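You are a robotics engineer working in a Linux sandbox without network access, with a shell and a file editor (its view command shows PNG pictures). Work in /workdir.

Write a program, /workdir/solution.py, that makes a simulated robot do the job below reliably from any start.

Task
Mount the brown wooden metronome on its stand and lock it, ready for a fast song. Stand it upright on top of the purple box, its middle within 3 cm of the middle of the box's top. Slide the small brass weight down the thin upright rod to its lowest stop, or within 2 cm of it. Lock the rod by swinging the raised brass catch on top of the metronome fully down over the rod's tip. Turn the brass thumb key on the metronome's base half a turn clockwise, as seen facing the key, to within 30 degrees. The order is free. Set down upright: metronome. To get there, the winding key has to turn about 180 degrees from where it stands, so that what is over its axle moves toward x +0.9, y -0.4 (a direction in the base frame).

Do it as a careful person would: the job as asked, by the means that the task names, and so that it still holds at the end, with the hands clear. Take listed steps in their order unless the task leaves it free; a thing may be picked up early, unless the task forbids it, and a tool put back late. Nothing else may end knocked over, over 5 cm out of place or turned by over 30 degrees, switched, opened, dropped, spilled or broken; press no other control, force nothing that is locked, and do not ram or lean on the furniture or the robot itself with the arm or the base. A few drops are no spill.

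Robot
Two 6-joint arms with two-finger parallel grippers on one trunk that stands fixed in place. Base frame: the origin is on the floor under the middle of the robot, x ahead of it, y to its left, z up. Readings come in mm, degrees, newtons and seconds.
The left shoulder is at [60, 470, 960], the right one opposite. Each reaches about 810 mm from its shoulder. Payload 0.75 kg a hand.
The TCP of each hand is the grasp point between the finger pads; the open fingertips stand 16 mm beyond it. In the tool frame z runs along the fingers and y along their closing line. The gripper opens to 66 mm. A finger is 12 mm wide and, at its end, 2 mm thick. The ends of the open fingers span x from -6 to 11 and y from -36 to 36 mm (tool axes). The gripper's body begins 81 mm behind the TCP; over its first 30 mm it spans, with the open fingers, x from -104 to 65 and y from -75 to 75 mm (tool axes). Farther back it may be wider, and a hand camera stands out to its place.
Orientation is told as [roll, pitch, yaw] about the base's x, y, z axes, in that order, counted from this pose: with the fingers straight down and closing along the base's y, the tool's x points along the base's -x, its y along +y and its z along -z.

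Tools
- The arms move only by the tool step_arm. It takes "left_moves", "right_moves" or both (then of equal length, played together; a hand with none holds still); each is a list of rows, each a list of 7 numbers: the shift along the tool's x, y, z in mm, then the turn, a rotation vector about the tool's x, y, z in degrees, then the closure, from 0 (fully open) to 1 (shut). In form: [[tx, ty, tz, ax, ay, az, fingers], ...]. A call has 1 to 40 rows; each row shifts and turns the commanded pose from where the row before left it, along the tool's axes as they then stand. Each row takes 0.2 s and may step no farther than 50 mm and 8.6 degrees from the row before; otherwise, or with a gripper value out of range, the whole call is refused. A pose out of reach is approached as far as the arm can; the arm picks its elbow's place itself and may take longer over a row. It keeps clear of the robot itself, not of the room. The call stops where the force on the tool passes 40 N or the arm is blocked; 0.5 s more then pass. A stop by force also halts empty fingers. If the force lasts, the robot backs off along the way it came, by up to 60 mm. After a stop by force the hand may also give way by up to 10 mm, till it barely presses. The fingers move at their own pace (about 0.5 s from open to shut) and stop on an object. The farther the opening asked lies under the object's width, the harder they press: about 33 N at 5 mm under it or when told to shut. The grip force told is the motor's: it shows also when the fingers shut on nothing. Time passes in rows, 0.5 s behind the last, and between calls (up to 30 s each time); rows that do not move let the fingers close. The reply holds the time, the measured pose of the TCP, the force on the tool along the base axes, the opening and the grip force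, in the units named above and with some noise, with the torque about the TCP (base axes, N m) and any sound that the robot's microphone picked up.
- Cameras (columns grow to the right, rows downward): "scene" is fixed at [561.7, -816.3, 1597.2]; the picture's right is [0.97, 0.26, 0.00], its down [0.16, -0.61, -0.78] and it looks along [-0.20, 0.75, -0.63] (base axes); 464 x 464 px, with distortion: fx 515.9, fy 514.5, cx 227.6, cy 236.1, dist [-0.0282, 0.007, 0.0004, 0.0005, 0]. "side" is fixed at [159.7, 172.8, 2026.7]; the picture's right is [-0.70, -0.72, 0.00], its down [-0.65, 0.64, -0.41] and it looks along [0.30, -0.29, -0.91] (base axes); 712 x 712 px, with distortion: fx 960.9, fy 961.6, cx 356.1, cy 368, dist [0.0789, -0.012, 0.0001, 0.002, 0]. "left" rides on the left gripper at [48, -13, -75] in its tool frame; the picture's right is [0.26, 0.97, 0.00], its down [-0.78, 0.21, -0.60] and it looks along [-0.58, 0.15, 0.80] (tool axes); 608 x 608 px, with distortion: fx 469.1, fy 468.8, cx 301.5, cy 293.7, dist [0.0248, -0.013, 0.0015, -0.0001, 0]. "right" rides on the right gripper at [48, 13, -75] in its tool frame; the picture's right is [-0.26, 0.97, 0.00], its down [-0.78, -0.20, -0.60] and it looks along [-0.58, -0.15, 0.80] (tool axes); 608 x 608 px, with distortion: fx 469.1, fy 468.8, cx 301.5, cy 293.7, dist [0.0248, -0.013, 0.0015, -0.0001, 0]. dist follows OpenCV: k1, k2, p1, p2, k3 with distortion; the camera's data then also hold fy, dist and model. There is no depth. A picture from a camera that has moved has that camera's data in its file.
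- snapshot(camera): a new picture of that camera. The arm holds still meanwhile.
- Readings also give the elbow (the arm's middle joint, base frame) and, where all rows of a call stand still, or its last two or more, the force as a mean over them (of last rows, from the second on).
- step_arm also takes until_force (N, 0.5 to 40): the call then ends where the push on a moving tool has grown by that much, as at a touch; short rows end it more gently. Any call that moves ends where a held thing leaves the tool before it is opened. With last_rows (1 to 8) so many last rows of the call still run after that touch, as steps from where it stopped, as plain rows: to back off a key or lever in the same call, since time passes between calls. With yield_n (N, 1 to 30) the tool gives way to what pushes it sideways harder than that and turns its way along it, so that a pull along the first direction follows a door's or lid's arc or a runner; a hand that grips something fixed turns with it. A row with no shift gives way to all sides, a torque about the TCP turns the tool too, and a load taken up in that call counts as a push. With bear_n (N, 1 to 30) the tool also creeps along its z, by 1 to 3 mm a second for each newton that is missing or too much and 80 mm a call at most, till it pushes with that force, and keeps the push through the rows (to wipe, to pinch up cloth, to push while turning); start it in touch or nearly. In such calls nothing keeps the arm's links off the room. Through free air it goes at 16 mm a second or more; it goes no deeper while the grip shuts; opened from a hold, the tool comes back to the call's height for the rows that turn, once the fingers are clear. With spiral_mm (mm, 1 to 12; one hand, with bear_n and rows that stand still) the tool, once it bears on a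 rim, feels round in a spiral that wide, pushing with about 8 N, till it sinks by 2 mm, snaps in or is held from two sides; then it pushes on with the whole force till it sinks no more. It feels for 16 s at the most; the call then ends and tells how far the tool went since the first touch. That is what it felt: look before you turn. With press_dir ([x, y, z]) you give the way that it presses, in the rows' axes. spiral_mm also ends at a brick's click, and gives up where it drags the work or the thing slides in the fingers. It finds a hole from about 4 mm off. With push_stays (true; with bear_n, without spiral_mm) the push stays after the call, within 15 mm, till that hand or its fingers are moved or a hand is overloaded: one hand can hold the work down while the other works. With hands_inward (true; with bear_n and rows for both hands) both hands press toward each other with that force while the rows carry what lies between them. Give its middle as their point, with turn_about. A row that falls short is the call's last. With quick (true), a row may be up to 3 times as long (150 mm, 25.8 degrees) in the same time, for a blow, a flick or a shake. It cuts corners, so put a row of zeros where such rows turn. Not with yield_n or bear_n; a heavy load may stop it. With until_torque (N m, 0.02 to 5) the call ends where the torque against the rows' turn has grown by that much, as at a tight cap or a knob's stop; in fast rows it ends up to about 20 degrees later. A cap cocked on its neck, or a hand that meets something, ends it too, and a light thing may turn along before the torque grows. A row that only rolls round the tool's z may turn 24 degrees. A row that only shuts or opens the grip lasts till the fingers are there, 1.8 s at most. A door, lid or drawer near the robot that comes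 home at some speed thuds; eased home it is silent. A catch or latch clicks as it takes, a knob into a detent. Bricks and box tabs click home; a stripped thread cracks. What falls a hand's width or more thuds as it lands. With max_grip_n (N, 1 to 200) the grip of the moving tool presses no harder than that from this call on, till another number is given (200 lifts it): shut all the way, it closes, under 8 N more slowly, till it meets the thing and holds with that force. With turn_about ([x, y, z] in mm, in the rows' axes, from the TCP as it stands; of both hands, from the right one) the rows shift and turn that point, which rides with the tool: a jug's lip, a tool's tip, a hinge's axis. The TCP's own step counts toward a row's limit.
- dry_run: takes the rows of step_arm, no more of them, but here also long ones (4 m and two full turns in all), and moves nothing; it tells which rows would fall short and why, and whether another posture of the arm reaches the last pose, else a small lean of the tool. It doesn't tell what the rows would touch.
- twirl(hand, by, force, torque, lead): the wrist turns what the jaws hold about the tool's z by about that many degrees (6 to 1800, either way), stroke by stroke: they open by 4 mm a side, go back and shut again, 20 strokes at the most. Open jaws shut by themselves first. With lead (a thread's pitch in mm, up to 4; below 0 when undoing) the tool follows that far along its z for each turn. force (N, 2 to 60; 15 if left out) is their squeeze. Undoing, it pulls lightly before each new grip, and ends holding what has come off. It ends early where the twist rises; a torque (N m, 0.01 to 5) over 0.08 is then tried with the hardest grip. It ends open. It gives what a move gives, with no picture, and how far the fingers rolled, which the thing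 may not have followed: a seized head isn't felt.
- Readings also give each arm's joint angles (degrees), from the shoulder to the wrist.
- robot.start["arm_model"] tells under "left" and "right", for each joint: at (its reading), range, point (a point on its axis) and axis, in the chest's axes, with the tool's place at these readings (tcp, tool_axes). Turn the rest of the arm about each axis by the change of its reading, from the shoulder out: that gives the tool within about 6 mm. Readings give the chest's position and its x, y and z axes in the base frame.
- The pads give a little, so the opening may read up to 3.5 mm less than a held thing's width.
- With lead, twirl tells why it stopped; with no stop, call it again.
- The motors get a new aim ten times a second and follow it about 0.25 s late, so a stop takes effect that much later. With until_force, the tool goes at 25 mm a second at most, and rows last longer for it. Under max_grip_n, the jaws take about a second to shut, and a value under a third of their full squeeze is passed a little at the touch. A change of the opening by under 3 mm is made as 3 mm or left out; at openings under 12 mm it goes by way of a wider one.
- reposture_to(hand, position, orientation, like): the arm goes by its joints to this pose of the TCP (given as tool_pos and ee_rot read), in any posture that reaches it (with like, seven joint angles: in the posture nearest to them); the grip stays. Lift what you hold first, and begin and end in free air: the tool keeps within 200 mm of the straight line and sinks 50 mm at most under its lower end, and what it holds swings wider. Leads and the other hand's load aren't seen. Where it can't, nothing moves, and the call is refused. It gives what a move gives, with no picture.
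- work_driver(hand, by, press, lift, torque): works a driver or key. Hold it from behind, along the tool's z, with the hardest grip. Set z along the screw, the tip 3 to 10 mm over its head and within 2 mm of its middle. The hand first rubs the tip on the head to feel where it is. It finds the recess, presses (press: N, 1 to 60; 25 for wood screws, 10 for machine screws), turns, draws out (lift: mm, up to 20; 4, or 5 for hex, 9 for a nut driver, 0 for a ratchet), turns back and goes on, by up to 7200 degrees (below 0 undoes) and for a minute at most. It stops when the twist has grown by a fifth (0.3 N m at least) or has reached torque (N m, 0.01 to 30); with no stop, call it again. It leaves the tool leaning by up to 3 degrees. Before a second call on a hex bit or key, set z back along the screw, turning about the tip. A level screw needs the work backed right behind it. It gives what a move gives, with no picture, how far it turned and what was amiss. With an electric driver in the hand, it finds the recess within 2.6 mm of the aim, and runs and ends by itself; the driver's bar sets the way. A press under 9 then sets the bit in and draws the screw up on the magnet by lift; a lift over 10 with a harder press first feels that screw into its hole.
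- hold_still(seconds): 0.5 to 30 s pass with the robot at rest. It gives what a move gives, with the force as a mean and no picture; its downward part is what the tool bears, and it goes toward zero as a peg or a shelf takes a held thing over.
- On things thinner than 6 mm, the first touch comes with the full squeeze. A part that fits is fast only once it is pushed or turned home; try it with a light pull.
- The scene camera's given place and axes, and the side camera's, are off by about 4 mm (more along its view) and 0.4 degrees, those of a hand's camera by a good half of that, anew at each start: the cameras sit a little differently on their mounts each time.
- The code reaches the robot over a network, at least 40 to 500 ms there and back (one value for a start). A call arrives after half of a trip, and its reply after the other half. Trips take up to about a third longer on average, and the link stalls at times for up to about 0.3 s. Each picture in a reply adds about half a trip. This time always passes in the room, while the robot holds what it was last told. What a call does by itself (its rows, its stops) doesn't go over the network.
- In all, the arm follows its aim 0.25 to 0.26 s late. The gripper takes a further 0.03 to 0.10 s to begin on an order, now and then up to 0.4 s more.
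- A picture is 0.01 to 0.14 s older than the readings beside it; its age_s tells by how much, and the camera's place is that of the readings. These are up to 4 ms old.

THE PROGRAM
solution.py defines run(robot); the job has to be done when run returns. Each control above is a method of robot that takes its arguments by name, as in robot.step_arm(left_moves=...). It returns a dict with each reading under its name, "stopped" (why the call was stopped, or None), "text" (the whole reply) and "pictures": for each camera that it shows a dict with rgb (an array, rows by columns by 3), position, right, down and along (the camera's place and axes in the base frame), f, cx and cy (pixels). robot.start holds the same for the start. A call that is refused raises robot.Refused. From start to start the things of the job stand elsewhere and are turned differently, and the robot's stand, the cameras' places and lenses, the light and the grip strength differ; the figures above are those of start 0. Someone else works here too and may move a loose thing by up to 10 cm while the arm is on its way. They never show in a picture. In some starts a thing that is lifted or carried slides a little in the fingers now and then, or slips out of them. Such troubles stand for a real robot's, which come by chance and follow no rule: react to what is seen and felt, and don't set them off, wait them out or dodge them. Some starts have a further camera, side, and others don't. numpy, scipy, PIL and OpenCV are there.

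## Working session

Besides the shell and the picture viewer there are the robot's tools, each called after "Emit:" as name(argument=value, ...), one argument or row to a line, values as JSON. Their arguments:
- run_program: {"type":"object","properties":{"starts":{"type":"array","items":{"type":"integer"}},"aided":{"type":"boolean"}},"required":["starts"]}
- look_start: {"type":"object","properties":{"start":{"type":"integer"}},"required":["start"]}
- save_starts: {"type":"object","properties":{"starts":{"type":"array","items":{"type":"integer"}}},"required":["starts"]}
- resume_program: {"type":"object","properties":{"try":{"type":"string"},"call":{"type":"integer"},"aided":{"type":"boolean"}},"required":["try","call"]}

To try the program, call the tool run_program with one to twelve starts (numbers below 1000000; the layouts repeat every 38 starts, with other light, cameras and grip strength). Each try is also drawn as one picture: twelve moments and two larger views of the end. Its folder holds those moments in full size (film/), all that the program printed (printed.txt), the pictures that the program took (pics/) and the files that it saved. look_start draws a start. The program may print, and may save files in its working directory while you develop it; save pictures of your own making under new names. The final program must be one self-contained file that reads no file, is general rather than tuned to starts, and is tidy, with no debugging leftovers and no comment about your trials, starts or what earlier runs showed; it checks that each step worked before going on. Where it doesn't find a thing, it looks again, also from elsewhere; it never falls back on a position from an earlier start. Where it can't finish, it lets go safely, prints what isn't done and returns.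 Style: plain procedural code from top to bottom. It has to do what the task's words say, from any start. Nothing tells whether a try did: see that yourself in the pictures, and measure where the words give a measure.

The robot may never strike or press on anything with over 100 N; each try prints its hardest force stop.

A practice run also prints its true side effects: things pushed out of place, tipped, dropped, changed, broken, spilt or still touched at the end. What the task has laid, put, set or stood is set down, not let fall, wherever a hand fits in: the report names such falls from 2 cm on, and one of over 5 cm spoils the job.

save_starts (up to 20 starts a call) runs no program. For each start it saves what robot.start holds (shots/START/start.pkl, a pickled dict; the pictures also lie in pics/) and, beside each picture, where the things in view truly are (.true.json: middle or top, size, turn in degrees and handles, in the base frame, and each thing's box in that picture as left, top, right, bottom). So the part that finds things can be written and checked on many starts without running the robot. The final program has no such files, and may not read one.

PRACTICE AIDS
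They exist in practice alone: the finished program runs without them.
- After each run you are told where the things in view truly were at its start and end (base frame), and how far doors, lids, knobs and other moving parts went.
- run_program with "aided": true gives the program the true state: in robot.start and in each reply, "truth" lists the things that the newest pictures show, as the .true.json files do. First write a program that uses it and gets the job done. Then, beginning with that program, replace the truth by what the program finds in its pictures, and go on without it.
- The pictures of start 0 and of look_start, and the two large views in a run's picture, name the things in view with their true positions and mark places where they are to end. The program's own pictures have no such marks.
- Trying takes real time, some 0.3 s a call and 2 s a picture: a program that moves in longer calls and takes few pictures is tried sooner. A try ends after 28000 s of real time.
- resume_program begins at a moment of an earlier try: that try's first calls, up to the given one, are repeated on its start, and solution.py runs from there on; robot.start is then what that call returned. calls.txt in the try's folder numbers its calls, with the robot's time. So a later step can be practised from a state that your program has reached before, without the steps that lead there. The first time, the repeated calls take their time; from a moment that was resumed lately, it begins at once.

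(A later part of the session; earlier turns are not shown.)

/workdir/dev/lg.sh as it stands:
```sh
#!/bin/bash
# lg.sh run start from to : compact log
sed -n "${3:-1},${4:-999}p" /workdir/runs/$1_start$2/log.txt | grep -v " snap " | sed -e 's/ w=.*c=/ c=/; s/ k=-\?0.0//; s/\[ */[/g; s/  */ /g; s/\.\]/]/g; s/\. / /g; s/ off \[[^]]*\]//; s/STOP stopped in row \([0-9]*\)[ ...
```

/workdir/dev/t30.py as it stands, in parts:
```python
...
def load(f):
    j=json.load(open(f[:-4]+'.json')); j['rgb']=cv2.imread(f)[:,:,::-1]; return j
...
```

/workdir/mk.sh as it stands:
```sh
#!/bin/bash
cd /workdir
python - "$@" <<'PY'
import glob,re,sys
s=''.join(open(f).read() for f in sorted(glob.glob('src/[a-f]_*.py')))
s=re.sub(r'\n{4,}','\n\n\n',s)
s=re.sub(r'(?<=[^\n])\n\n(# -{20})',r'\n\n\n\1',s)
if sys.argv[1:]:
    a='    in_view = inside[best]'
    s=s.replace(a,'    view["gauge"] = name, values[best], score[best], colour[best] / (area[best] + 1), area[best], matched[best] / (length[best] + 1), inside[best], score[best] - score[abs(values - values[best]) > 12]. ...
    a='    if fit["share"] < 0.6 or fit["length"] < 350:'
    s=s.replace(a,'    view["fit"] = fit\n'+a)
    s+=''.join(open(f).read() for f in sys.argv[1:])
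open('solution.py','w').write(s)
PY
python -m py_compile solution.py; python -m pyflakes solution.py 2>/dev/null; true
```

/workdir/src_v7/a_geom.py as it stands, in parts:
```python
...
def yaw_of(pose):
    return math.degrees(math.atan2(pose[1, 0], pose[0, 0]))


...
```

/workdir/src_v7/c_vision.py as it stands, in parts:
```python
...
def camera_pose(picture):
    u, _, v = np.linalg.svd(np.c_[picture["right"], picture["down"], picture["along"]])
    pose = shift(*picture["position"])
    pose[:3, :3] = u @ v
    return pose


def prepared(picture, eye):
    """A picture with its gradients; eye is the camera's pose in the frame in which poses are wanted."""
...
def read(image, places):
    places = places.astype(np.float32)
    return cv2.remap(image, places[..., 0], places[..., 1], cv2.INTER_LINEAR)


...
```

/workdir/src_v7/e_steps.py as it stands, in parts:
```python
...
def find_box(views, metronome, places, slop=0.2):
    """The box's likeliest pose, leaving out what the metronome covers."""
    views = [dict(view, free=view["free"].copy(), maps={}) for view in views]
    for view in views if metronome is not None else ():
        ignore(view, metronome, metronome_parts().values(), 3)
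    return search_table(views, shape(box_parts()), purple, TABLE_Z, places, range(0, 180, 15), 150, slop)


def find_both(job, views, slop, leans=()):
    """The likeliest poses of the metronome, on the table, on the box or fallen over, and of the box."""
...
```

View /workdir/runs/043_start271/film.png

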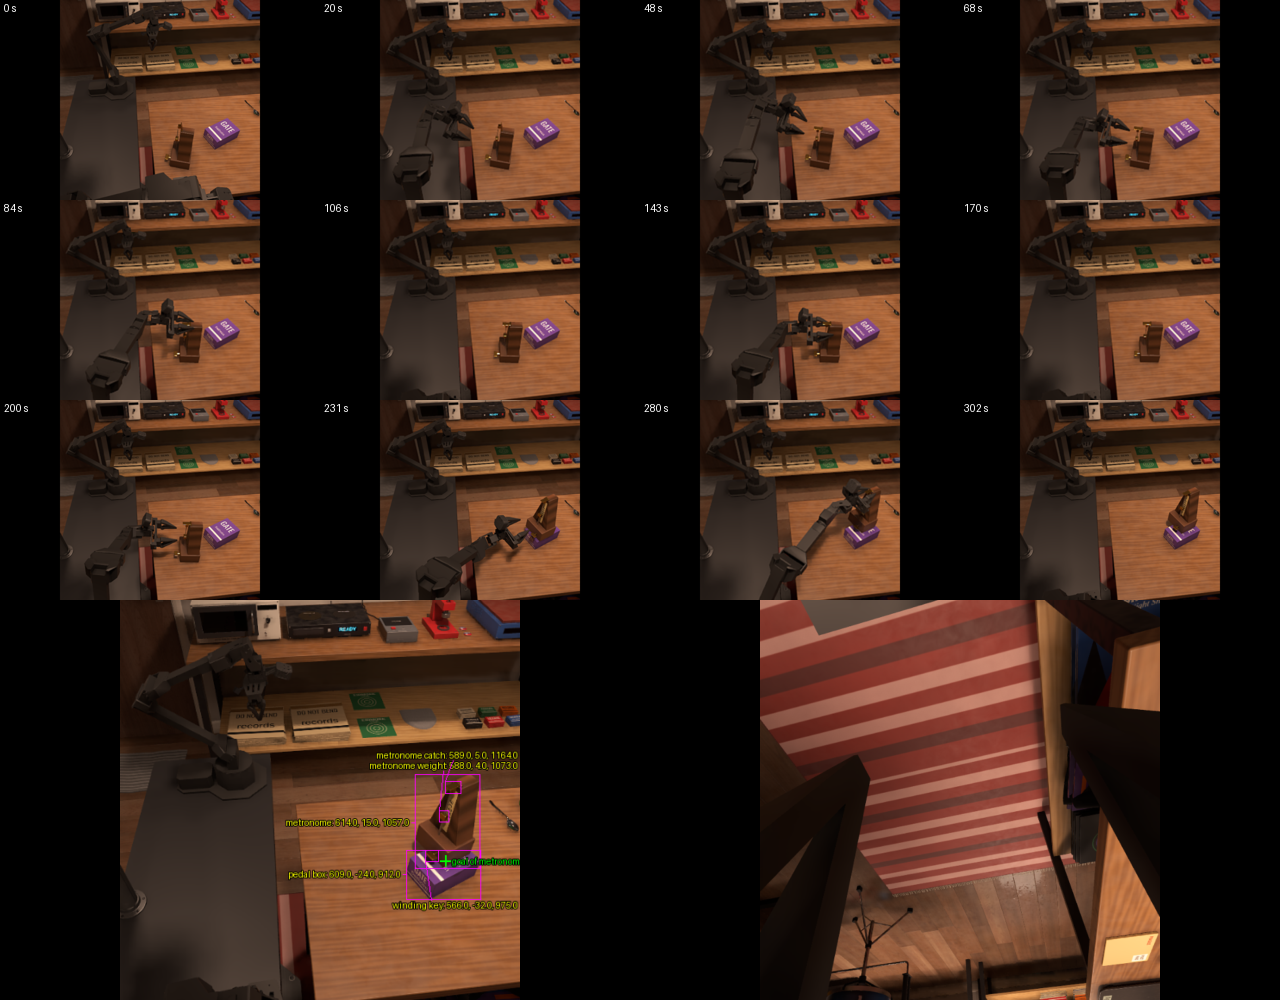

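```bash
cd /workdir/runs/043_start271 && ls . pics | head -120 && cat calls.txt | tr '\n' ';' && cat printed.txt
```

```text
.:
calls.txt
film
film.png
pics
printed.txt
solution.py

pics:
000_left.json
000_left.png
000_right.json
000_right.png
000_scene.json
000_scene.png
000_side.json
000_side.png
006_scene.json
006_scene.png
007_side.json
007_side.png
010_right.json
010_right.png
012_right.json
012_right.png
025_right.json
025_right.png
030_right.json
030_right.png
032_right.json
032_right.png
034_scene.json
034_scene.png
035_side.json
035_side.png
050_right.json
050_right.png
051_scene.json
051_scene.png
052_side.json
052_side.png
055_scene.json
055_scene.png
056_side.json
056_side.png
059_right.json
059_right.png
061_right.json
061_right.png
062_scene.json
062_scene.png
063_side.json
063_side.png
076_right.json
076_right.png
077_scene.json
077_scene.png
078_side.json
078_side.png
082_scene.json
082_scene.png
083_side.json
083_side.png
086_right.json
086_right.png
088_right.json
088_right.png
089_scene.json
089_scene.png
090_side.json
090_side.png
105_right.json
105_right.png
106_scene.json
106_scene.png
107_side.json
107_side.png
109_scene.json
109_scene.png
110_side.json
110_side.png
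113_right.json
113_right.png
115_right.json
115_right.png
116_scene.json
116_scene.png
117_side.json
117_side.png
131_right.json
131_right.png
132_scene.json
132_scene.png
133_side.json
133_side.png
135_scene.json
135_scene.png
136_side.json
136_side.png
1 1.3 s reposture_to;2 3.4 s step_arm;3 4.5 s reposture_to;4 6.6 s step_arm;5 7.1 s snapshot;6 7.7 s snapshot;7 20.4 s step_arm;8 20.8 s snapshot;9 24.8 s step_arm;10 25.2 s snapshot;11 29.7 s step_arm;12 31.9 s step_arm;13 34.2 s step_arm;14 35.5 s step_arm;15 36.8 s step_arm;16 42.5 s step_arm;17 46.1 s step_arm;18 47.8 s step_arm;19 48.2 s snapshot;20 53.2 s step_arm;21 62.8 s step_arm;22 63.2 s snapshot;23 67.5 s step_arm;24 68.0 s snapshot;25 72.1 s snapshot;26 72.7 s snapshot;27 75.6 s step_arm;28 77.5 s step_arm;29 79.0 s step_arm;30 80.8 s step_arm;31 82.5 s step_arm;32 84.4 s step_arm;33 86.3 s step_arm;34 87.6 s step_arm;35 89.1 s step_arm;36 93.8 s step_arm;37 95.1 s step_arm;38 95.5 s snapshot;39 97.8 s snapshot;40 98.5 s snapshot;41 105.6 s step_arm;42 105.9 s snapshot;43 106.5 s snapshot;44 124.8 s step_arm;45 125.3 s snapshot;46 129.7 s step_arm;47 130.1 s snapshot;48 135.6 s snapshot;49 136.2 s snapshot;50 139.2 s step_arm;51 141.2 s step_arm;52 142.8 s step_arm;53 145.2 s step_arm;54 146.7 s step_arm;55 148.7 s step_arm;56 150.0 s step_arm;57 151.5 s step_arm;58 156.6 s step_arm;59 158.0 s step_arm;60 158.4 s snapshot;61 160.8 s snapshot;62 161.4 s snapshot;63 163.4 s reposture_to;64 170.5 s step_arm;65 170.9 s snapshot;66 171.6 s snapshot;67 190.2 s step_arm;68 190.6 s snapshot;69 194.9 s step_arm;70 195.3 s snapshot;71 200.2 s snapshot;72 200.7 s snapshot;73 203.7 s step_arm;74 205.1 s step_arm;75 207.1 s step_arm;76 208.7 s step_arm;77 210.8 s step_arm;78 214.7 s step_arm;79 216.2 s step_arm;80 218.1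 s step_arm;81 219.5 s step_arm;82 221.9 s step_arm;83 227.1 s step_arm;84 228.5 s step_arm;85 228.9 s snapshot;86 231.4 s snapshot;87 232.0 s snapshot;88 240.2 s step_arm;89 240.6 s snapshot;90 241.2 s snapshot;91 254.4 s step_arm;92 254.9 s snapshot;93 259.5 s step_arm;94 259.8 s snapshot;95 265.1 s snapshot;96 265.7 s snapshot;97 268.7 s step_arm;98 270.1 s step_arm;99 272.0 s step_arm;100 273.5 s step_arm;101 275.6 s step_arm;102 278.1 s step_arm;103 279.6 s step_arm;104 281.6 s step_arm;105 283.0 s step_arm;106 284.6 s step_arm;107 289.5 s step_arm;108 290.8 s step_arm;109 291.3 s snapshot;110 293.7 s snapshot;111 294.4 s snapshot;112 301.1 s step_arm;113 301.5 s snapshot;114 302.1 s snapshot;The carry step did not work; looking again.
The carry step did not work; looking again.
The carry step did not work; looking again.
The carry step did not work; looking again.
Neither arm can reach what is left to do.
Not done: carry, weight, key
```

```bash
cd /workdir && cat mont.py | head -30; python - <<'PY'
import cv2,numpy as np
d='/workdir/runs/043_start271/pics/'
names=['032_right','050_right','061_right','076_right','088_right','105_right','115_right','131_right']
ims=[]
for n in names:
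    im=cv2.imread(d+n+'.png'); im=(255*(im/255.)**.6).astype(np.uint8); im=cv2.resize(im,(400,400)); cv2.putText(im,n,(5,20),0,.6,(0,255,255),2); ims.append(im)
cv2.imwrite('/tmp/m.png',np.vstack([np.hstack(ims[:4]),np.hstack(ims[4:])]))
PY
./mk.sh dev/dbg.py
```

```text
import pickle, json, numpy as np, cv2, sys
def mont(cam, starts, out, sz=400, cols=5):
    ims=[]
    for s in starts:
        d=pickle.load(open(f'shots/{s}/start.pkl','rb'))
        if cam not in d['pictures']: continue
        im=cv2.resize(d['pictures'][cam]['rgb'][:,:,::-1],(sz,sz),interpolation=cv2.INTER_AREA).copy()
        cv2.putText(im,str(s),(5,25),0,0.9,(0,255,0),2)
        ims.append(im)
    while len(ims)%cols: ims.append(np.zeros_like(ims[0]))
    cv2.imwrite(out,np.vstack([np.hstack(ims[i:i+cols]) for i in range(0,len(ims),cols)]))
mont('scene',range(0,20),'pics/m_scene0.png')
mont('scene',range(20,38),'pics/m_scene1.png')
mont('side',range(0,20),'pics/m_side0.png')
mont('side',range(20,38),'pics/m_side1.png')
```

View /tmp/m.png

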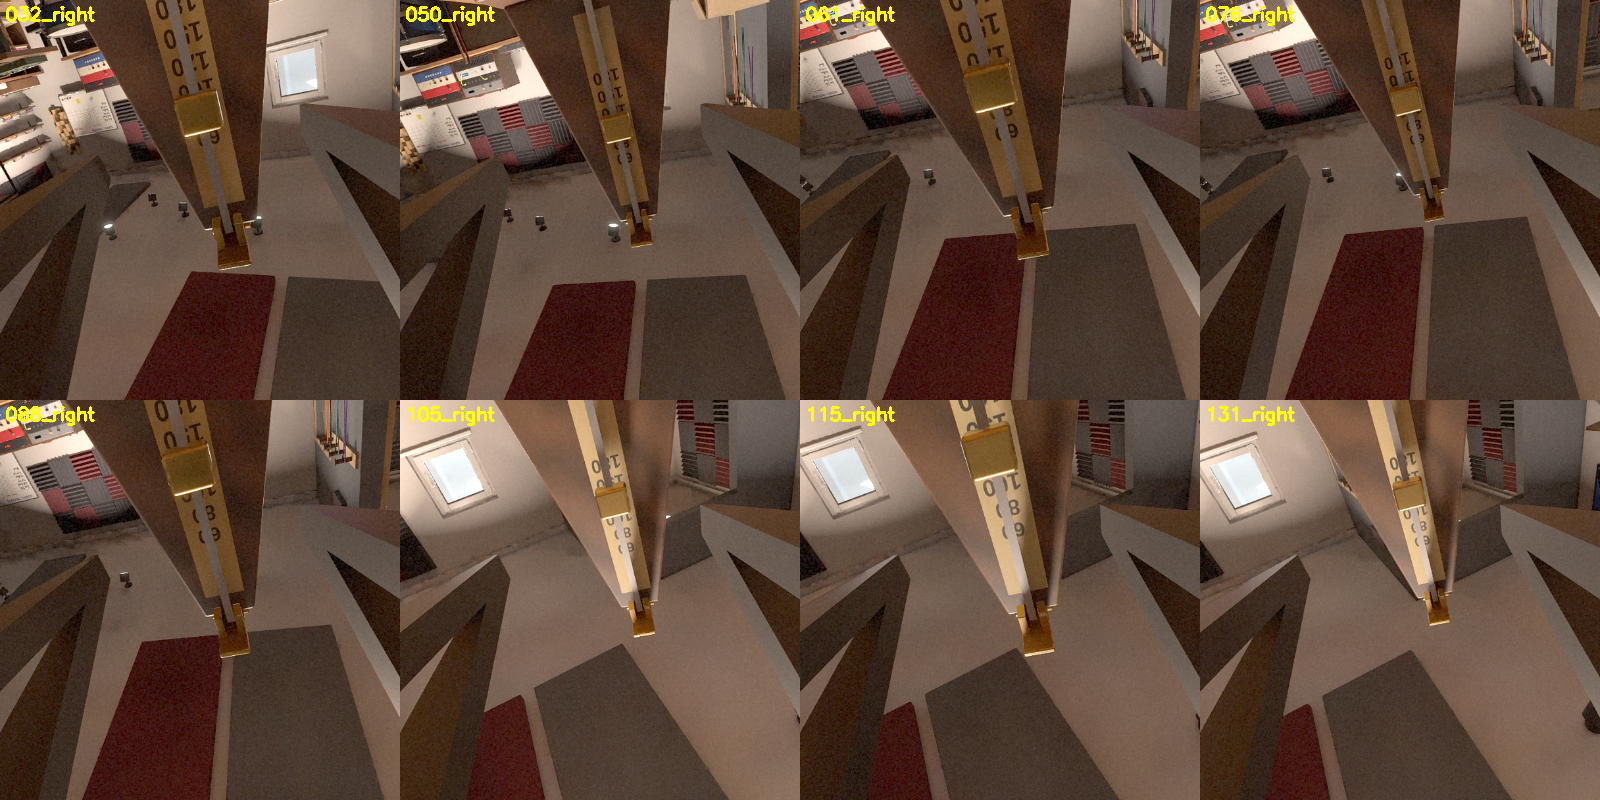

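Emit:
run_program(
  starts=[271],
  aided=true,
)

```text
start 271: the program ran to its end; ended at 309 s after 117 calls; force stops 0; side effects: none; picture: runs/044_start271/film.png
truly, at the start (base frame, mm): metronome middle [382.0, -125.0, 993.0], turned -108.0 degrees; pedal box middle [609.0, -24.0, 912.0], turned -67.0 degrees; metronome weight middle [355.0, -116.0, 1033.0], slid to 45.0 (shut 0.0, open 90.0); metronome catch middle [366.0, -120.0, 1119.0], turned to 80.0 degrees (shut 0.0, open 80.0); winding key middle [315.0, -130.0, 910.0], turned to -0.0 degrees (shut 0.0, open 360.0); metronome pendulum middle [356.0, -117.0, 1018.0], turned to 0.0 degrees (shut -28.0, open 28.0)
truly, at the end (base frame, mm): metronome middle [602.0, -23.0, 1057.0], turned -66.0 degrees; pedal box middle [609.0, -24.0, 912.0], turned -67.0 degrees; metronome weight middle [577.0, -35.0, 1053.0], slid to -0.0 (shut 0.0, open 90.0); metronome catch middle [578.0, -34.0, 1164.0], turned to -0.0 degrees (shut 0.0, open 80.0); winding key middle [555.0, -71.0, 975.0], turned to 178.4 degrees (shut 0.0, open 360.0)
truly, parts that move: metronome weight slides from 0 (shut) to 90 (open) mm: 45 at the start, -0 to 45 on the way, -0 at the end; metronome catch turns from 0 (shut) to 80 (open) degrees: 80 at the start, -0 to 80 on the way, -0 at the end; winding key turns from 0 (shut) to 360 (open) degrees: -0 at the start, -0.4 to 178.4 on the way, 178.4 at the end; metronome pendulum turns from -28 (shut) to 28 (open) degrees: 0 at the start, -0.2 to 0.4 on the way, 0.4 at the end
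The carry step did not work; looking again.
The metronome slipped from the hand.
The carry step did not work; looking again.
Done.
```

```bash
cd /workdir && W=190 dev/lg.sh 044 271 1 130
```

```text
 #2 l 6r f=[6 -2 9] gap=66.0 z=1102 q=[-1 -50 120 0 105 -1] | M [382 -125 993] y-108 t0 B [609 -24] c=80.0 p=0.0 
 #4 r 6r f=[5 3 9] gap=66.0 z=1104 q=[0 -50 119 0 105 -1] | M [382 -125 993] y-108 t0 B [609 -24] c=80.0 p=0.0 
SURVEY 0.2 metronome 0.88 [378 -123 880] -108 box 0.79 [608 -17 880] 114 up [0 0 1] | M [382 -125 993] y-108 t0 B [609 -24] c=80.0 p=0.0
compare #6 scB0.92 siB0.39! scM0.82 siM0.90 err [-2 6] [-4 2] cams [2 1 -1 -0]
PLAN catch:r30@0(1.0) | M [382 -125 993] y-108 t0 B [609 -24] c=80.0 p=0.0
 #7 r 21r f=[-1 -16 -3] gap=66.0 z=1058 q=[89 20 83 -57 98 110] | M [382 -125 993] y-108 t0 B [609 -24] c=80.0 p=0.0 
sight #8 0.93/1820 change [-14.7 -2.8 3.4 -0.7 3.8 1.9] at [379 -122 880 -107]
 #9 r 8r f=[0 0 -6] gap=66.0 z=1117 q=[81 14 80 -60 93 101] | M [382 -125 993] y-108 t0 B [609 -24] c=80.0 p=0.0 
sight #10 0.87/1393 change [0 -0.7 -3 -0 -0.2 0.4] at [379 -121 880 -107]
gauge catch 76.0 true 80.0 [76 0.74 0.75 4952 0.73 1 0.2 ]
 #11 r 2r f=[-2 -1 -6] gap=4.0 z=1120 q=[81 14 79 -60 93 100] | M [382 -125 993] y-108 t0 B [609 -24] c=80.0 p=0.0 
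 #12 r 6r f=[-3 -15 -9] gap=4.0 z=1177 q=[78 14 69 -61 96 89] | M [382 -125 993] y-108 t0 B [609 -24] c=80.0 p=0.0 
 #13 r 7r f=[-8 -16 -7] gap=4.0 z=1174 q=[70 14 70 -60 88 85] | M [382 -125 993] y-108 t0 B [609 -24] c=80.0 p=0.0 
 #14 r 2r f=[5 19 7] gap=4.0 z=1173 q=[70 14 70 -60 88 85] | M [382 -125 993] y-108 t0 B [609 -24] c=80.0 p=0.0 
 #15 r 2r f=[1 5 -5] gap=4.0 z=1177 q=[70 13 70 -60 88 85] | M [382 -125 993] y-108 t0 B [609 -24] c=80.0 p=0.0 
 #16 r 25r f=[4 12 17] gap=4.0 z=1126 q=[74 13 81 -62 86 97] | M [382 -125 993] y-108 t0 B [609 -24] c=-0.0 p=-0.0 heard: click
 #17 r 13r f=[0 2 5] gap=4.0 z=1116 q=[82 14 80 -60 92 100] | M [382 -125 993] y-108 t0 B [609 -24] c=-0.0 p=-0.0 
 #18 r 2r f=[0 -6 1] gap=65.5 z=1113 q=[82 14 80 -59 92 100] | M [382 -125 993] y-108 t0 B [609 -24] c=-0.0 p=-0.0 
sight #19 0.90/1290 change [0.2 -0.3 -1.8 -0 -0.1 -0.2] at [379 -121 880 -107]
 #20 r 7r f=[1 3 4] gap=65.5 z=1062 q=[89 18 84 -57 95 111] | M [382 -125 993] y-108 t0 B [609 -24] c=-0.0 p=-0.0 
PLAN carry:r10@0->box[607 -17]-62(0.7) weight:r20@0(0.8) key:r0@0(1.0) | M [382 -125 993] y-108 t0 B [609 -24] c=-0.0 p=-0.0
 #21 r 4r f=[0 3 5] gap=65.5 z=1010 q=[93 28 92 -71 99 126] | M [382 -125 993] y-108 t0 B [609 -24] c=-0.0 p=-0.0 
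sight #22 0.93/1684 change [-2.6 -0.5 0 -0 0.1 0.3] at [379 -120 880 -107]
 #23 r 8r f=[0 18 -3] gap=65.5 z=1044 q=[83 22 95 -77 92 120] | M [382 -125 993] y-108 t0 B [609 -24] c=-0.0 p=-0.0 
sight #24 0.90/2012 change [-0.2 0.3 -0.5 -0.2 -0 0.1] at [379 -120 880 -107]
compare #26 scB0.92 siB0.40! scM0.83 siM0.88 err [-2 7] [-3 4] cams [1 0 -1 -1]
 #27 r 6r f=[-2 0 -8] gap=65.5 z=1074 q=[78 19 94 -79 89 116] | M [382 -125 993] y-108 t0 B [609 -24] c=-0.0 p=-0.0 
 #28 r 5r f=[1 11 -2] gap=65.5 z=1074 q=[74 18 94 -81 85 116] | M [382 -125 993] y-108 t0 B [609 -24] c=-0.0 p=-0.0 
 #29 r 2r f=[4 13 0] gap=47.2 z=1074 q=[74 18 94 -81 85 116] | M [382 -124 993] y-108 t0 B [609 -24] c=-0.0 p=0.3 
 #30 r 4r f=[2 0 -2] gap=34.5 z=1104 q=[74 16 92 -81 86 112] | M [384 -126 993] y-107 t0 B [609 -24] c=-0.0 p=-0.1 STOP4 held
held True slide 29.4 mark -109 zerr 0.0 room 102
 #31 r 3r f=[-6 -15 1] gap=34.5 z=1104 q=[74 16 92 -81 85 112] | M [384 -125 993] y-107 t0 B [609 -24] c=-0.0 p=-0.1 
 #32 r 5r f=[0 7 8] gap=34.2 z=1104 q=[74 16 93 -82 85 113] | M [385 -125 993] y-107 t0 B [609 -24] c=-0.0 p=-0.1 
 #33 r 2r f=[-1 6 2] gap=34.2 z=1104 q=[74 16 93 -83 85 114] | M [385 -125 993] y-106 t0 B [609 -24] c=-0.0 p=-0.1 
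set_down True dz 0.6
 #34 r 2r f=[0 4 2] gap=66.0 z=1104 q=[74 16 93 -83 85 114] | M [384 -125 993] y-106 t0 B [609 -24] c=-0.0 p=-0.2 
 #35 r 19r f=[2 -14 1] gap=66.0 z=1016 q=[92 27 92 -73 98 126] | M [384 -125 993] y-106 t0 B [609 -24] c=-0.0 p=-0.2 
 #36 r 2r f=[1 -12 1] gap=66.0 z=1016 q=[92 27 92 -73 98 126] | M [384 -125 993] y-106 t0 B [609 -24] c=-0.0 p=-0.2 
sight #37 0.91/1599 change [4 -5.2 0.4 0.1 0.1 0.2] at [382 -120 880 -106]
compare #39 scB0.92 siB0.40! scM0.84 siM0.88 err [-2 7] [-1 5] cams [1 0 -2 -2]
 #41 r 28r f=[-6 -3 -11] gap=66.0 z=1105 q=[-1 -51 120 0 103 1] | M [384 -125 993] y-106 t0 B [609 -24] c=-0.0 p=-0.2 
SURVEY 0.2 metronome 0.88 [381 -123 880] -107 box 0.79 [609 -17 880] 114 up [0 0 1] | M [384 -125 993] y-106 t0 B [609 -24] c=-0.0 p=-0.2
compare #43 scB0.92 siB0.39! scM0.82 siM0.90 err [-2 7] [-2 3] cams [1 0 -2 -2]
PLAN carry:r0@0->box[607 -17]-77(0.7) weight:r10@0(0.9) key:r0@0(1.0) | M [384 -125 993] y-106 t0 B [609 -24] c=-0.0 p=-0.2
 #44 r 29r f=[1 -15 4] gap=66.0 z=986 q=[93 34 94 -78 103 133] | M [384 -125 993] y-106 t0 B [609 -24] c=-0.0 p=-0.2 
sight #45 0.91/1420 change [-2 -0.7 -0.1 -0.1 0 0.7] at [382 -120 880 -107]
 #46 r 8r f=[0 16 -6] gap=66.0 z=1031 q=[85 26 98 -85 96 128] | M [384 -125 993] y-106 t0 B [609 -24] c=-0.0 p=-0.2 
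sight #47 0.82/1697 change [0.4 0.1 -0.5 -0.1 -0.1 0.2] at [382 -121 880 -106]
compare #49 scB0.92 siB0.39! scM0.82 siM0.91 err [-2 7] [-2 4] cams [1 0 -2 -2]
 #50 r 6r f=[-2 -1 -8] gap=66.0 z=1072 q=[79 21 98 -88 92 122] | M [384 -125 993] y-106 t0 B [609 -24] c=-0.0 p=-0.2 
 #51 r 2r f=[1 12 0] gap=66.0 z=1071 q=[79 21 98 -88 92 122] | M [384 -125 993] y-106 t0 B [609 -24] c=-0.0 p=-0.2 
 #52 r 5r f=[0 4 4] gap=66.0 z=1069 q=[75 21 98 -90 88 122] | M [384 -125 993] y-106 t0 B [609 -24] c=-0.0 p=-0.2 
 #53 r 2r f=[-2 0 4] gap=48.0 z=1069 q=[75 21 98 -90 88 122] | M [385 -124 993] y-107 t0 B [609 -24] c=-0.0 p=0.1 
 #54 r 4r f=[1 -1 -14] gap=48.0 z=1091 q=[74 19 97 -90 88 119] | M [385 -125 1014] y-106 t0 B [609 -24] c=-0.0 p=0.1 
held True slide 0 mark -111 zerr 0.3 room 102
 #55 r 3r f=[-8 -16 -6] gap=47.8 z=1110 q=[70 20 92 -94 79 115] | M [422 -104 1032] y-101 t3 B [609 -24] c=-0.0 p=0.1 
held True slide 0.5 mark -111 zerr 1.6 room 59
 #56 r 12r f=[5 9 4] gap=0.0 z=1171 q=[64 20 81 -96 66 105] | M [422 -74 993] y-82 t0 B [609 -24] c=0.0 p=0.4 STOP5 held
held False slide 0.5 mark -111 zerr 98.5 room 0
 #57 r 2r f=[3 4 1] gap=65.5 z=1170 q=[64 20 81 -96 66 105] | M [422 -74 993] y-82 t0 B [609 -24] c=0.0 p=0.4 
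 #58 r 20r f=[2 2 5] gap=65.5 z=1098 q=[82 19 98 -94 85 121] | M [422 -74 993] y-82 t0 B [609 -24] c=0.0 p=0.4 
 #59 r 2r f=[2 2 5] gap=65.5 z=1097 q=[82 19 98 -94 85 121] | M [422 -74 993] y-82 t0 B [609 -24] c=0.0 p=0.4 
SURVEY 0.2 metronome 0.86 [419 -71 880] -82 box 0.79 [608 -17 880] 114 up [0 0 1] | M [422 -74 993] y-82 t0 B [609 -24] c=0.0 p=0.4
compare #62 scB0.92 siB0.39! scM0.84 siM0.86 err [-1 7] [-2 3] cams [1 1 -2 -2]
PLAN carry:r0@0->box[608 -17]-68(0.5) weight:r10@0(0.9) key:r0@0(1.0) | M [422 -74 993] y-82 t0 B [609 -24] c=0.0 p=0.4
 #63 r 5r f=[0 2 4] gap=65.5 z=988 q=[89 20 120 -97 82 143] | M [422 -74 993] y-82 t0 B [609 -24] c=0.0 p=0.4 
sight #64 0.79/1279 change [-3.8 -1.3 0.7 0.1 0 1.9] at [420 -69 880 -81]
 #65 r 8r f=[-3 -2 -10] gap=65.5 z=1035 q=[78 16 115 -106 72 136] | M [422 -74 993] y-82 t0 B [609 -24] c=0.0 p=0.4 
sight #66 0.73/1478 change [0.8 -0.7 -0.5 -0.1 -0.1 0.1] at [420 -69 880 -81]
compare #68 scB0.92 siB0.39! scM0.84 siM0.87 err [-1 6] [-2 4] cams [0 1 -3 -1]
 #69 r 6r f=[-3 -1 -8] gap=65.5 z=1073 q=[73 14 110 -107 65 129] | M [422 -74 993] y-82 t0 B [609 -24] c=0.0 p=0.4 
 #70 r 2r f=[2 3 5] gap=65.5 z=1070 q=[73 14 110 -107 65 129] | M [422 -74 993] y-82 t0 B [609 -24] c=0.0 p=0.4 
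 #71 r 5r f=[-8 -13 1] gap=65.5 z=1067 q=[69 16 106 -109 62 129] | M [422 -74 993] y-82 t0 B [609 -24] c=0.0 p=0.4 
 #72 r 2r f=[-6 -13 2] gap=48.5 z=1067 q=[68 16 106 -109 62 129] | M [423 -74 993] y-82 t0 B [609 -24] c=-0.0 p=0.3 
 #73 r 7r f=[0 1 -14] gap=47.5 z=1109 q=[68 12 103 -106 60 121] | M [417 -75 1032] y-81 t5 B [609 -24] c=-0.0 p=0.3 
held True slide 2.3 mark -112 zerr 4.1 room 65
 #74 r 12r f=[-14 -12 -4] gap=47.0 z=1162 q=[47 32 62 -100 22 102] | M [607 -20 1083] y-67 t2 B [609 -24] c=-0.0 p=0.3 
held True slide 3.5 mark -112 zerr -1.2 room -99
compare #76 scB0.78 siB0.34! scM0.63 siM0.73 err [-1 6] [-1 3] cams [1 2 -2 -1]
 #77 r 8r f=[10 8 4] gap=46.5 z=1138 q=[47 33 66 -112 24 115] | M [606 -21 1060] y-67 t3 B [609 -24] c=-0.0 p=0.3 
 #78 r 5r f=[7 7 9] gap=46.5 z=1137 q=[47 33 67 -115 24 118] | M [606 -21 1059] y-67 t3 B [609 -24] c=-0.0 p=0.3 
 #79 r 2r f=[1 2 8] gap=46.5 z=1137 q=[47 33 67 -116 24 118] | M [606 -21 1060] y-67 t3 B [609 -24] c=-0.0 p=0.3 
set_down True dz 0.4
 #80 r 2r f=[-4 -3 -2] gap=66.0 z=1137 q=[47 33 67 -115 24 117] | M [601 -23 1057] y-67 t0 B [609 -24] c=-0.0 p=0.3 
 #81 r 19r f=[11 14 -3] gap=66.0 z=1055 q=[56 16 109 -134 44 146] | M [601 -23 1057] y-67 t0 B [609 -24] c=-0.0 p=0.3 
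 #82 r 2r f=[10 12 -3] gap=66.0 z=1055 q=[56 16 109 -134 44 146] | M [601 -23 1057] y-67 t0 B [609 -24] c=-0.0 p=0.3 
sight #83 0.81/1346 change [-1.2 -10.5 0.6 0.1 -0.3 0.6] at [602 -19 945 -67]
compare #85 scB0.73 siB0.30! scM0.84 siM0.86 err [-1 5] [-0 3] cams [0 2 -2 -1]
PLAN weight:r20@0(0.9) key:r0@0(1.0) | M [601 -23 1057] y-67 t0 B [609 -24] c=-0.0 p=0.3
 #86 r 6r f=[0 2 -8] gap=66.0 z=1104 q=[55 8 98 -80 28 91] | M [601 -23 1057] y-67 t0 B [609 -24] c=-0.0 p=0.3 
sight #87 0.79/1502 change [2.9 -0.2 -1.5 -0.2 -0.3 -0.1] at [601 -21 945 -67]
gauge weight 122.0 true 124.5 [122 0.88 0.81 1965 0.86 1 0.87]
 #88 r 7r f=[-12 -14 -4] gap=66.0 z=1121 q=[50 18 80 -63 26 71] | M [601 -23 1057] y-67 t0 B [609 -24] c=-0.0 p=0.3 
sight #89 0.84/1910 change [2 -1.3 -1.7 -0.1 -0.3 0.2] at [600 -22 945 -66]
gauge catch -4.0 true 0.0 [-4 0.43 0.64 3572 0.61 1 0.14]
 #90 r 2r f=[-4 -4 2] gap=12.2 z=1122 q=[50 18 80 -63 26 71] | M [601 -23 1057] y-67 t0 B [609 -24] c=-0.0 p=0.3 
 #91 r 4r f=[-13 -16 -5] gap=12.2 z=1136 q=[48 23 70 -53 27 59] | M [601 -23 1057] y-67 t0 B [609 -24] c=-0.0 p=0.3 
 #92 r 4r f=[-14 -16 -5] gap=12.2 z=1136 q=[48 26 65 -51 27 56] | M [601 -23 1057] y-67 t0 B [609 -24] c=-0.0 p=0.3 
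 #93 r 12r f=[5 8 8] gap=12.2 z=1079 q=[48 28 74 -70 21 78] | M [601 -23 1057] y-67 t0 B [609 -24] c=-0.0 p=0.4 
```

```bash
cd /workdir && python - <<'PY'
import cv2,numpy as np,json
d='/workdir/runs/043_start271/pics/'
names=['034','051','062','077','089','106','116','132']
ims=[]
for n in names:
    m='%03d'%(int(n)+1)
    im=cv2.imread(d+m+'_side.png'); im=(255*(im/255.)**.7).astype(np.uint8); ims.append(im)
print(ims[0].shape, json.load(open(d+'035_side.json')))
ims=[cv2.resize(im,(400,400)) for im in ims]
cv2.imwrite('/tmp/m.png',np.vstack([np.hstack(ims[:4]),np.hstack(ims[4:])]))
PY
```

```text
(712, 712, 3) {'position': [717.0, 226.2, 2333.8], 'right': [-0.6706, 0.7418, 0.0], 'down': [0.702, 0.6346, -0.3232], 'along': [-0.2398, -0.2167, -0.9463], 'f': 960.9, 'cx': 356.1, 'cy': 368.0, 'fy': 961.6, 'dist': [0.0789, -0.012, 0.0001, 0.002, 0], 'model': 'radial', 'age_s': 0.096}
```

View /tmp/m.png

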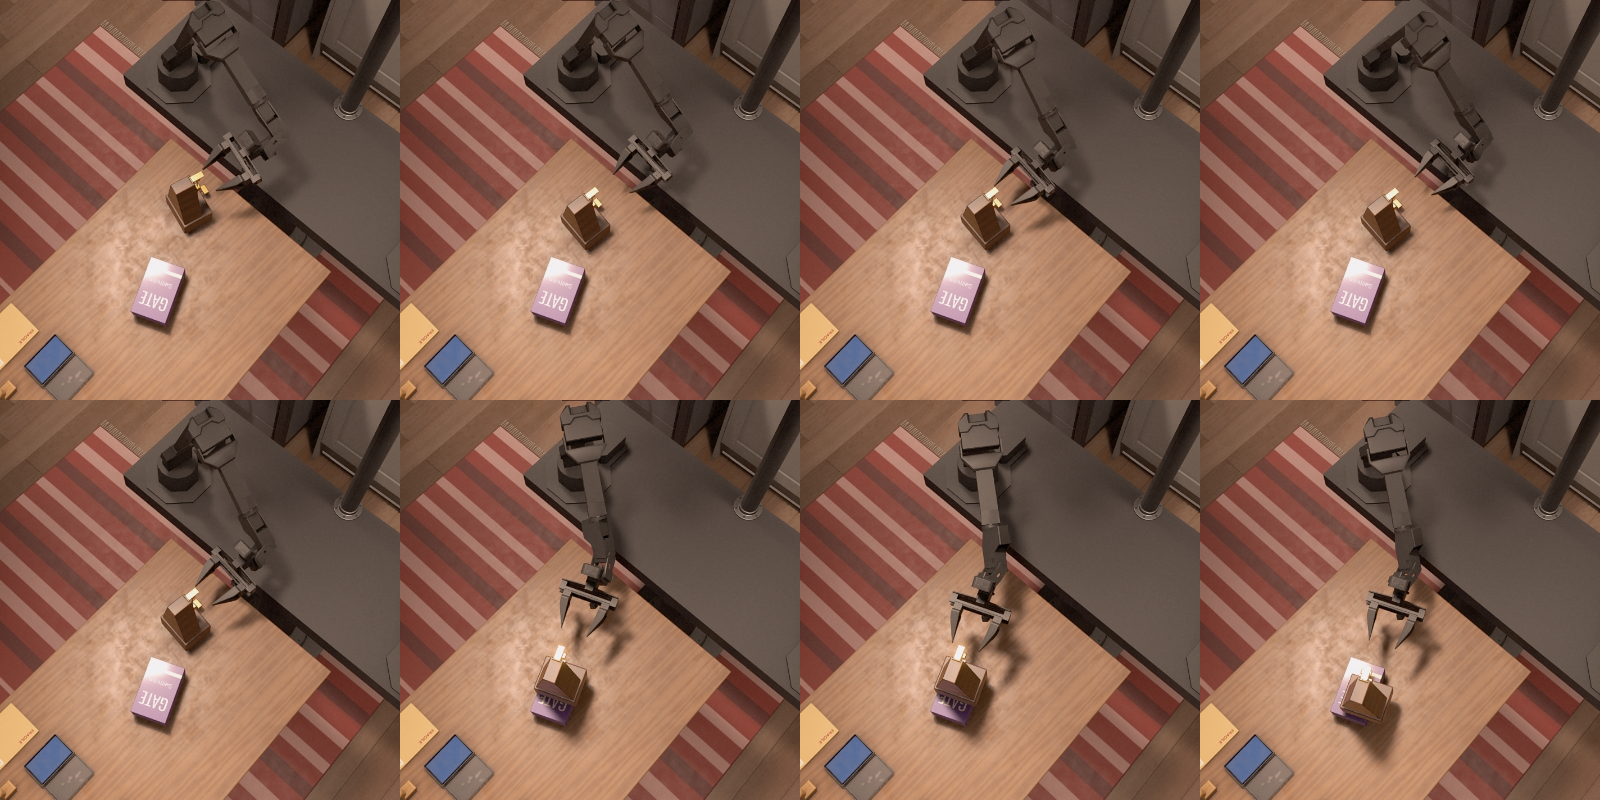

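```bash
cd /workdir && cat dev/t46.py | head -40; cat > dev/t48.py <<'PY'
import sys,json,cv2,numpy as np
exec(open('/workdir/final_v3.py.txt').read())
np.set_printoptions(suppress=True,linewidth=200)
d='/workdir/runs/043_start271/pics/'
def load(n,c):
    p=json.load(open(f'{d}{n:03d}_{c}.json')); p['rgb']=cv2.imread(f'{d}{n:03d}_{c}.png')[:,:,::-1]; return prepared(p,camera_pose(p))
job={"parts":{"weight":153.,"catch":0.,"key":0.}}
for n in (55,82,106,109,116,132,135):
    v=[load(n,'scene'),load(n+1,'side')]
    f=find_both(job,v,0.2)
    print(n,*(f"{k} {x['score']:.2f} {x['pose'][:3,3].round()} {yaw_of(x['pose']):.0f}" for k,x in f.items()))
    for w in v:
        b=find_box([w],f['metronome']['pose'],[(609,-24)]); print('    ',round(b['score'],2),b['pose'][:3,3].round(),round(yaw_of(b['pose'])))
PY
python dev/t48.py
```

```text
exec(open('u.py').read())
np.set_printoptions(suppress=True,linewidth=200)
job={"parts":{"weight":153.0,"catch":0.0,"key":0.0}}
ims=[]
_st=search_table
def search_table(*a):
    f=_st(*a); print(round(f['score'],2),end=' '); return f
for d in sys.argv[1:]:
    fs=[sorted(glob.glob(f'/workdir/runs/{d}/pics/*_{c}.png'))[-1] for c in ('scene','side')]
    V=[prepared(p,camera_pose(p)) for p in map(load_pic,fs)]
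    for views in (V,V[:1]):
        t=time.process_time(); f=find_both(job,views,0.2,list(map(lying_pose,UP_WHEN_LYING))); m=f['metronome']; pose=m['pose']@m['lean']
        print('|',d,len(views),round(m['score'],2),carried(pose,(0,0,113)).round(),pose[2,:3].round(2),'box',round(f['box']['score'],2),f['box']['pose'][:2,3].round(),round(time.process_time()-t),'s')
        if len(views)==2:
            for v in V:
                im=overlay(v,pose,shape(metronome_parts(**job['parts']))); x,y=np.clip(pixels(v,pose,(0,0,100)).astype(int),100,im.shape[0]-100)
                ims.append(im[y-100:y+100,x-100:x+100])
sheet(ims,4,sz=300)
55 metronome 0.87 [419. -99. 880.] -99 box 0.79 [608. -17. 880.] 114
     0.92 [608. -17. 880.] 114
     0.39 [605. -22. 880.] 113
82 metronome 0.87 [421. -96. 880.] -98 box 0.79 [608. -17. 880.] 113
     0.92 [608. -17. 880.] 113
     0.39 [605. -22. 880.] 113
106 metronome 0.85 [588. -24. 945.] -67 box 0.32 [621.  14. 880.] 30
     0.45 [624.  20. 880.] 24
     0.34 [621. -16. 880.] 114
109 metronome 0.85 [588. -24. 945.] -67 box 0.63 [606. -21. 880.] 113
     0.6 [625.  22. 880.] 18
     0.32 [621. -16. 880.] 114
116 metronome 0.85 [588. -25. 945.] -67 box 0.22 [628.  -3. 880.] 15
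     0.48 [608. -17. 880.] 113
     0.32 [621. -16. 880.] 114
132 metronome 0.84 [611.  19. 945.] -66 box 0.71 [609. -18. 880.] 114
     0.88 [608. -17. 880.] 113
     0.21 [605. -22. 880.] 113
135 metronome 0.84 [611.  18. 945.] -66 box 0.73 [609. -18. 880.] 114
     0.9 [609. -18. 880.] 114
     0.22 [605. -22. 880.] 113
```

```bash
cd /workdir && grep -l boxes.pkl dev/*.py; ls runs/*/boxes.pkl | wc -l; cat dev/u.py; nproc; f=$(grep -l boxes.pkl dev/t*.py | tail -1); cat $f
```

```text
dev/dbg.py
dev/t19.py
108
import sys, pickle, json, glob, time, os
for f in sorted(glob.glob('/workdir/src/[a-f]_*.py')): exec(compile(open(f).read(),f,'exec'))
def load_pic(png):
    d=json.load(open(png[:-4]+'.json')); d={k:(np.array(v) if isinstance(v,list) else v) for k,v in d.items()}
    d['rgb']=cv2.imread(png)[:,:,::-1].copy(); return d
def truth(s):
    T={}
    for f in sorted(glob.glob(f'/workdir/shots/{s}/pics/*.true.json')):
        for t in json.load(open(f))['things']: T[t['name']]=t
    return T
def true_pose(t): return standing(t['centre'][0],t['centre'][1],t['foot_top_z'][0],t['yaw'])
def overlay(view,pose,model,im=None,col=(0,255,0),g=.6):
    if im is None: im=np.ascontiguousarray((255*(np.clip(view['rgb'],0,255)[:,:,::-1]/255.)**g).astype(np.uint8))
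    for a,b in (pixels(view,pose,edge_pieces(view,pose,model,6))*16).round().astype(int): cv2.line(im,tuple(map(int,a)),tuple(map(int,b)),col,1,cv2.LINE_AA,4)
    return im
def sheet(ims,cols,out='/workdir/pics/t.png',sz=None):
    if sz: ims=[cv2.resize(i,(sz,sz),interpolation=cv2.INTER_AREA) for i in ims]
    ims=list(ims)
    while len(ims)%cols: ims.append(np.zeros_like(ims[0]))
    cv2.imwrite(out,np.vstack([np.hstack(ims[i:i+cols]) for i in range(0,len(ims),cols)]))
def load_sights(pattern):
    out=[]
    for d in sorted(glob.glob('/workdir/runs/'+pattern)):
        if not os.path.exists(d+'/sights.pkl'): continue
        snaps=[int(l.split()[0][1:]) for l in open(d+'/log.txt') if ' snap ' in l]
        files=sorted(f for f in glob.glob(d+'/pics/*.png') if not os.path.basename(f).startswith('000'))
        for r in pickle.load(open(d+'/sights.pkl','rb')):
            r['file']=files[snaps.index(r['n'])]; r['run']=os.path.basename(d); T=r['truth']
            r['true']=dict(weight=108+T['metronome weight']['now'],catch=T['metronome catch']['now'],key=T['winding key']['now'],rod=T['metronome pendulum']['now']) if 'metronome weight' in T and 'metronome catch' in T and 'winding key' in T else None
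            out.append(r)
    return out
def view_of(r):
    v=prepared(load_pic(r['file']),r['eye']); ignore(v,r['eye']@inv(r['mount']),on_both_fingers(FINGER_HULL,r['gap']),3); return v
2
exec(open('u.py').read())
def load_boxes(pattern):
    out=[]
    for d in sorted(glob.glob('/workdir/runs/'+pattern)):
        if not os.path.exists(d+'/boxes.pkl'): continue
        snaps=[int(l.split()[0][1:]) for l in open(d+'/log.txt') if ' snap ' in l]
        files=sorted(f for f in glob.glob(d+'/pics/*.png') if not os.path.basename(f).startswith('000'))
        for r in pickle.load(open(d+'/boxes.pkl','rb')):
            k=len(r['free']); i=snaps.index(r['n']); r['files']=files[i-k+1:i+1]; r['run']=os.path.basename(d); r['dir']=d
            out.append(r)
    return out
def views_of(r):
    vs=[]
    for f,fr in zip(r['files'],r['free']):
        p=load_pic(f); v=prepared(p,camera_pose(p)); v['free']=np.unpackbits(fr)[:v['free'].size].reshape(v['free'].shape); vs.append(v)
    return vs
if __name__=='__main__' and len(sys.argv)>1:
    R=load_boxes(sys.argv[1]); ims=[]
    for r in R:
        t=true_pose(r['truth']['pedal box']); e=(r['found']['pose']-t)[:2,3]
        if norm(e)>10:
            print(r['run'],r['n'],round(r['found']['score'],2),e.round(),r['metronome'][:3,3].round(),np.round(r['truth']['metronome']['centre']))
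            if len(ims)<16:
              for v in views_of(r):
                ignore(v,r['metronome'],metronome_parts().values(),3)
                im=overlay(v,r['found']['pose'],shape(box_parts())); im[v['free']==0]=im[v['free']==0]*0.6
                c=pixels(v,t,(0,0,50)).round().astype(int); w=90 if im.shape[0]<500 else 130
                im=cv2.copyMakeBorder(im,w,w,w,w,0)[c[1]:c[1]+2*w,c[0]:c[0]+2*w]; ims.append(im)
    print(len(R)); sheet(ims,4,sz=300)
```

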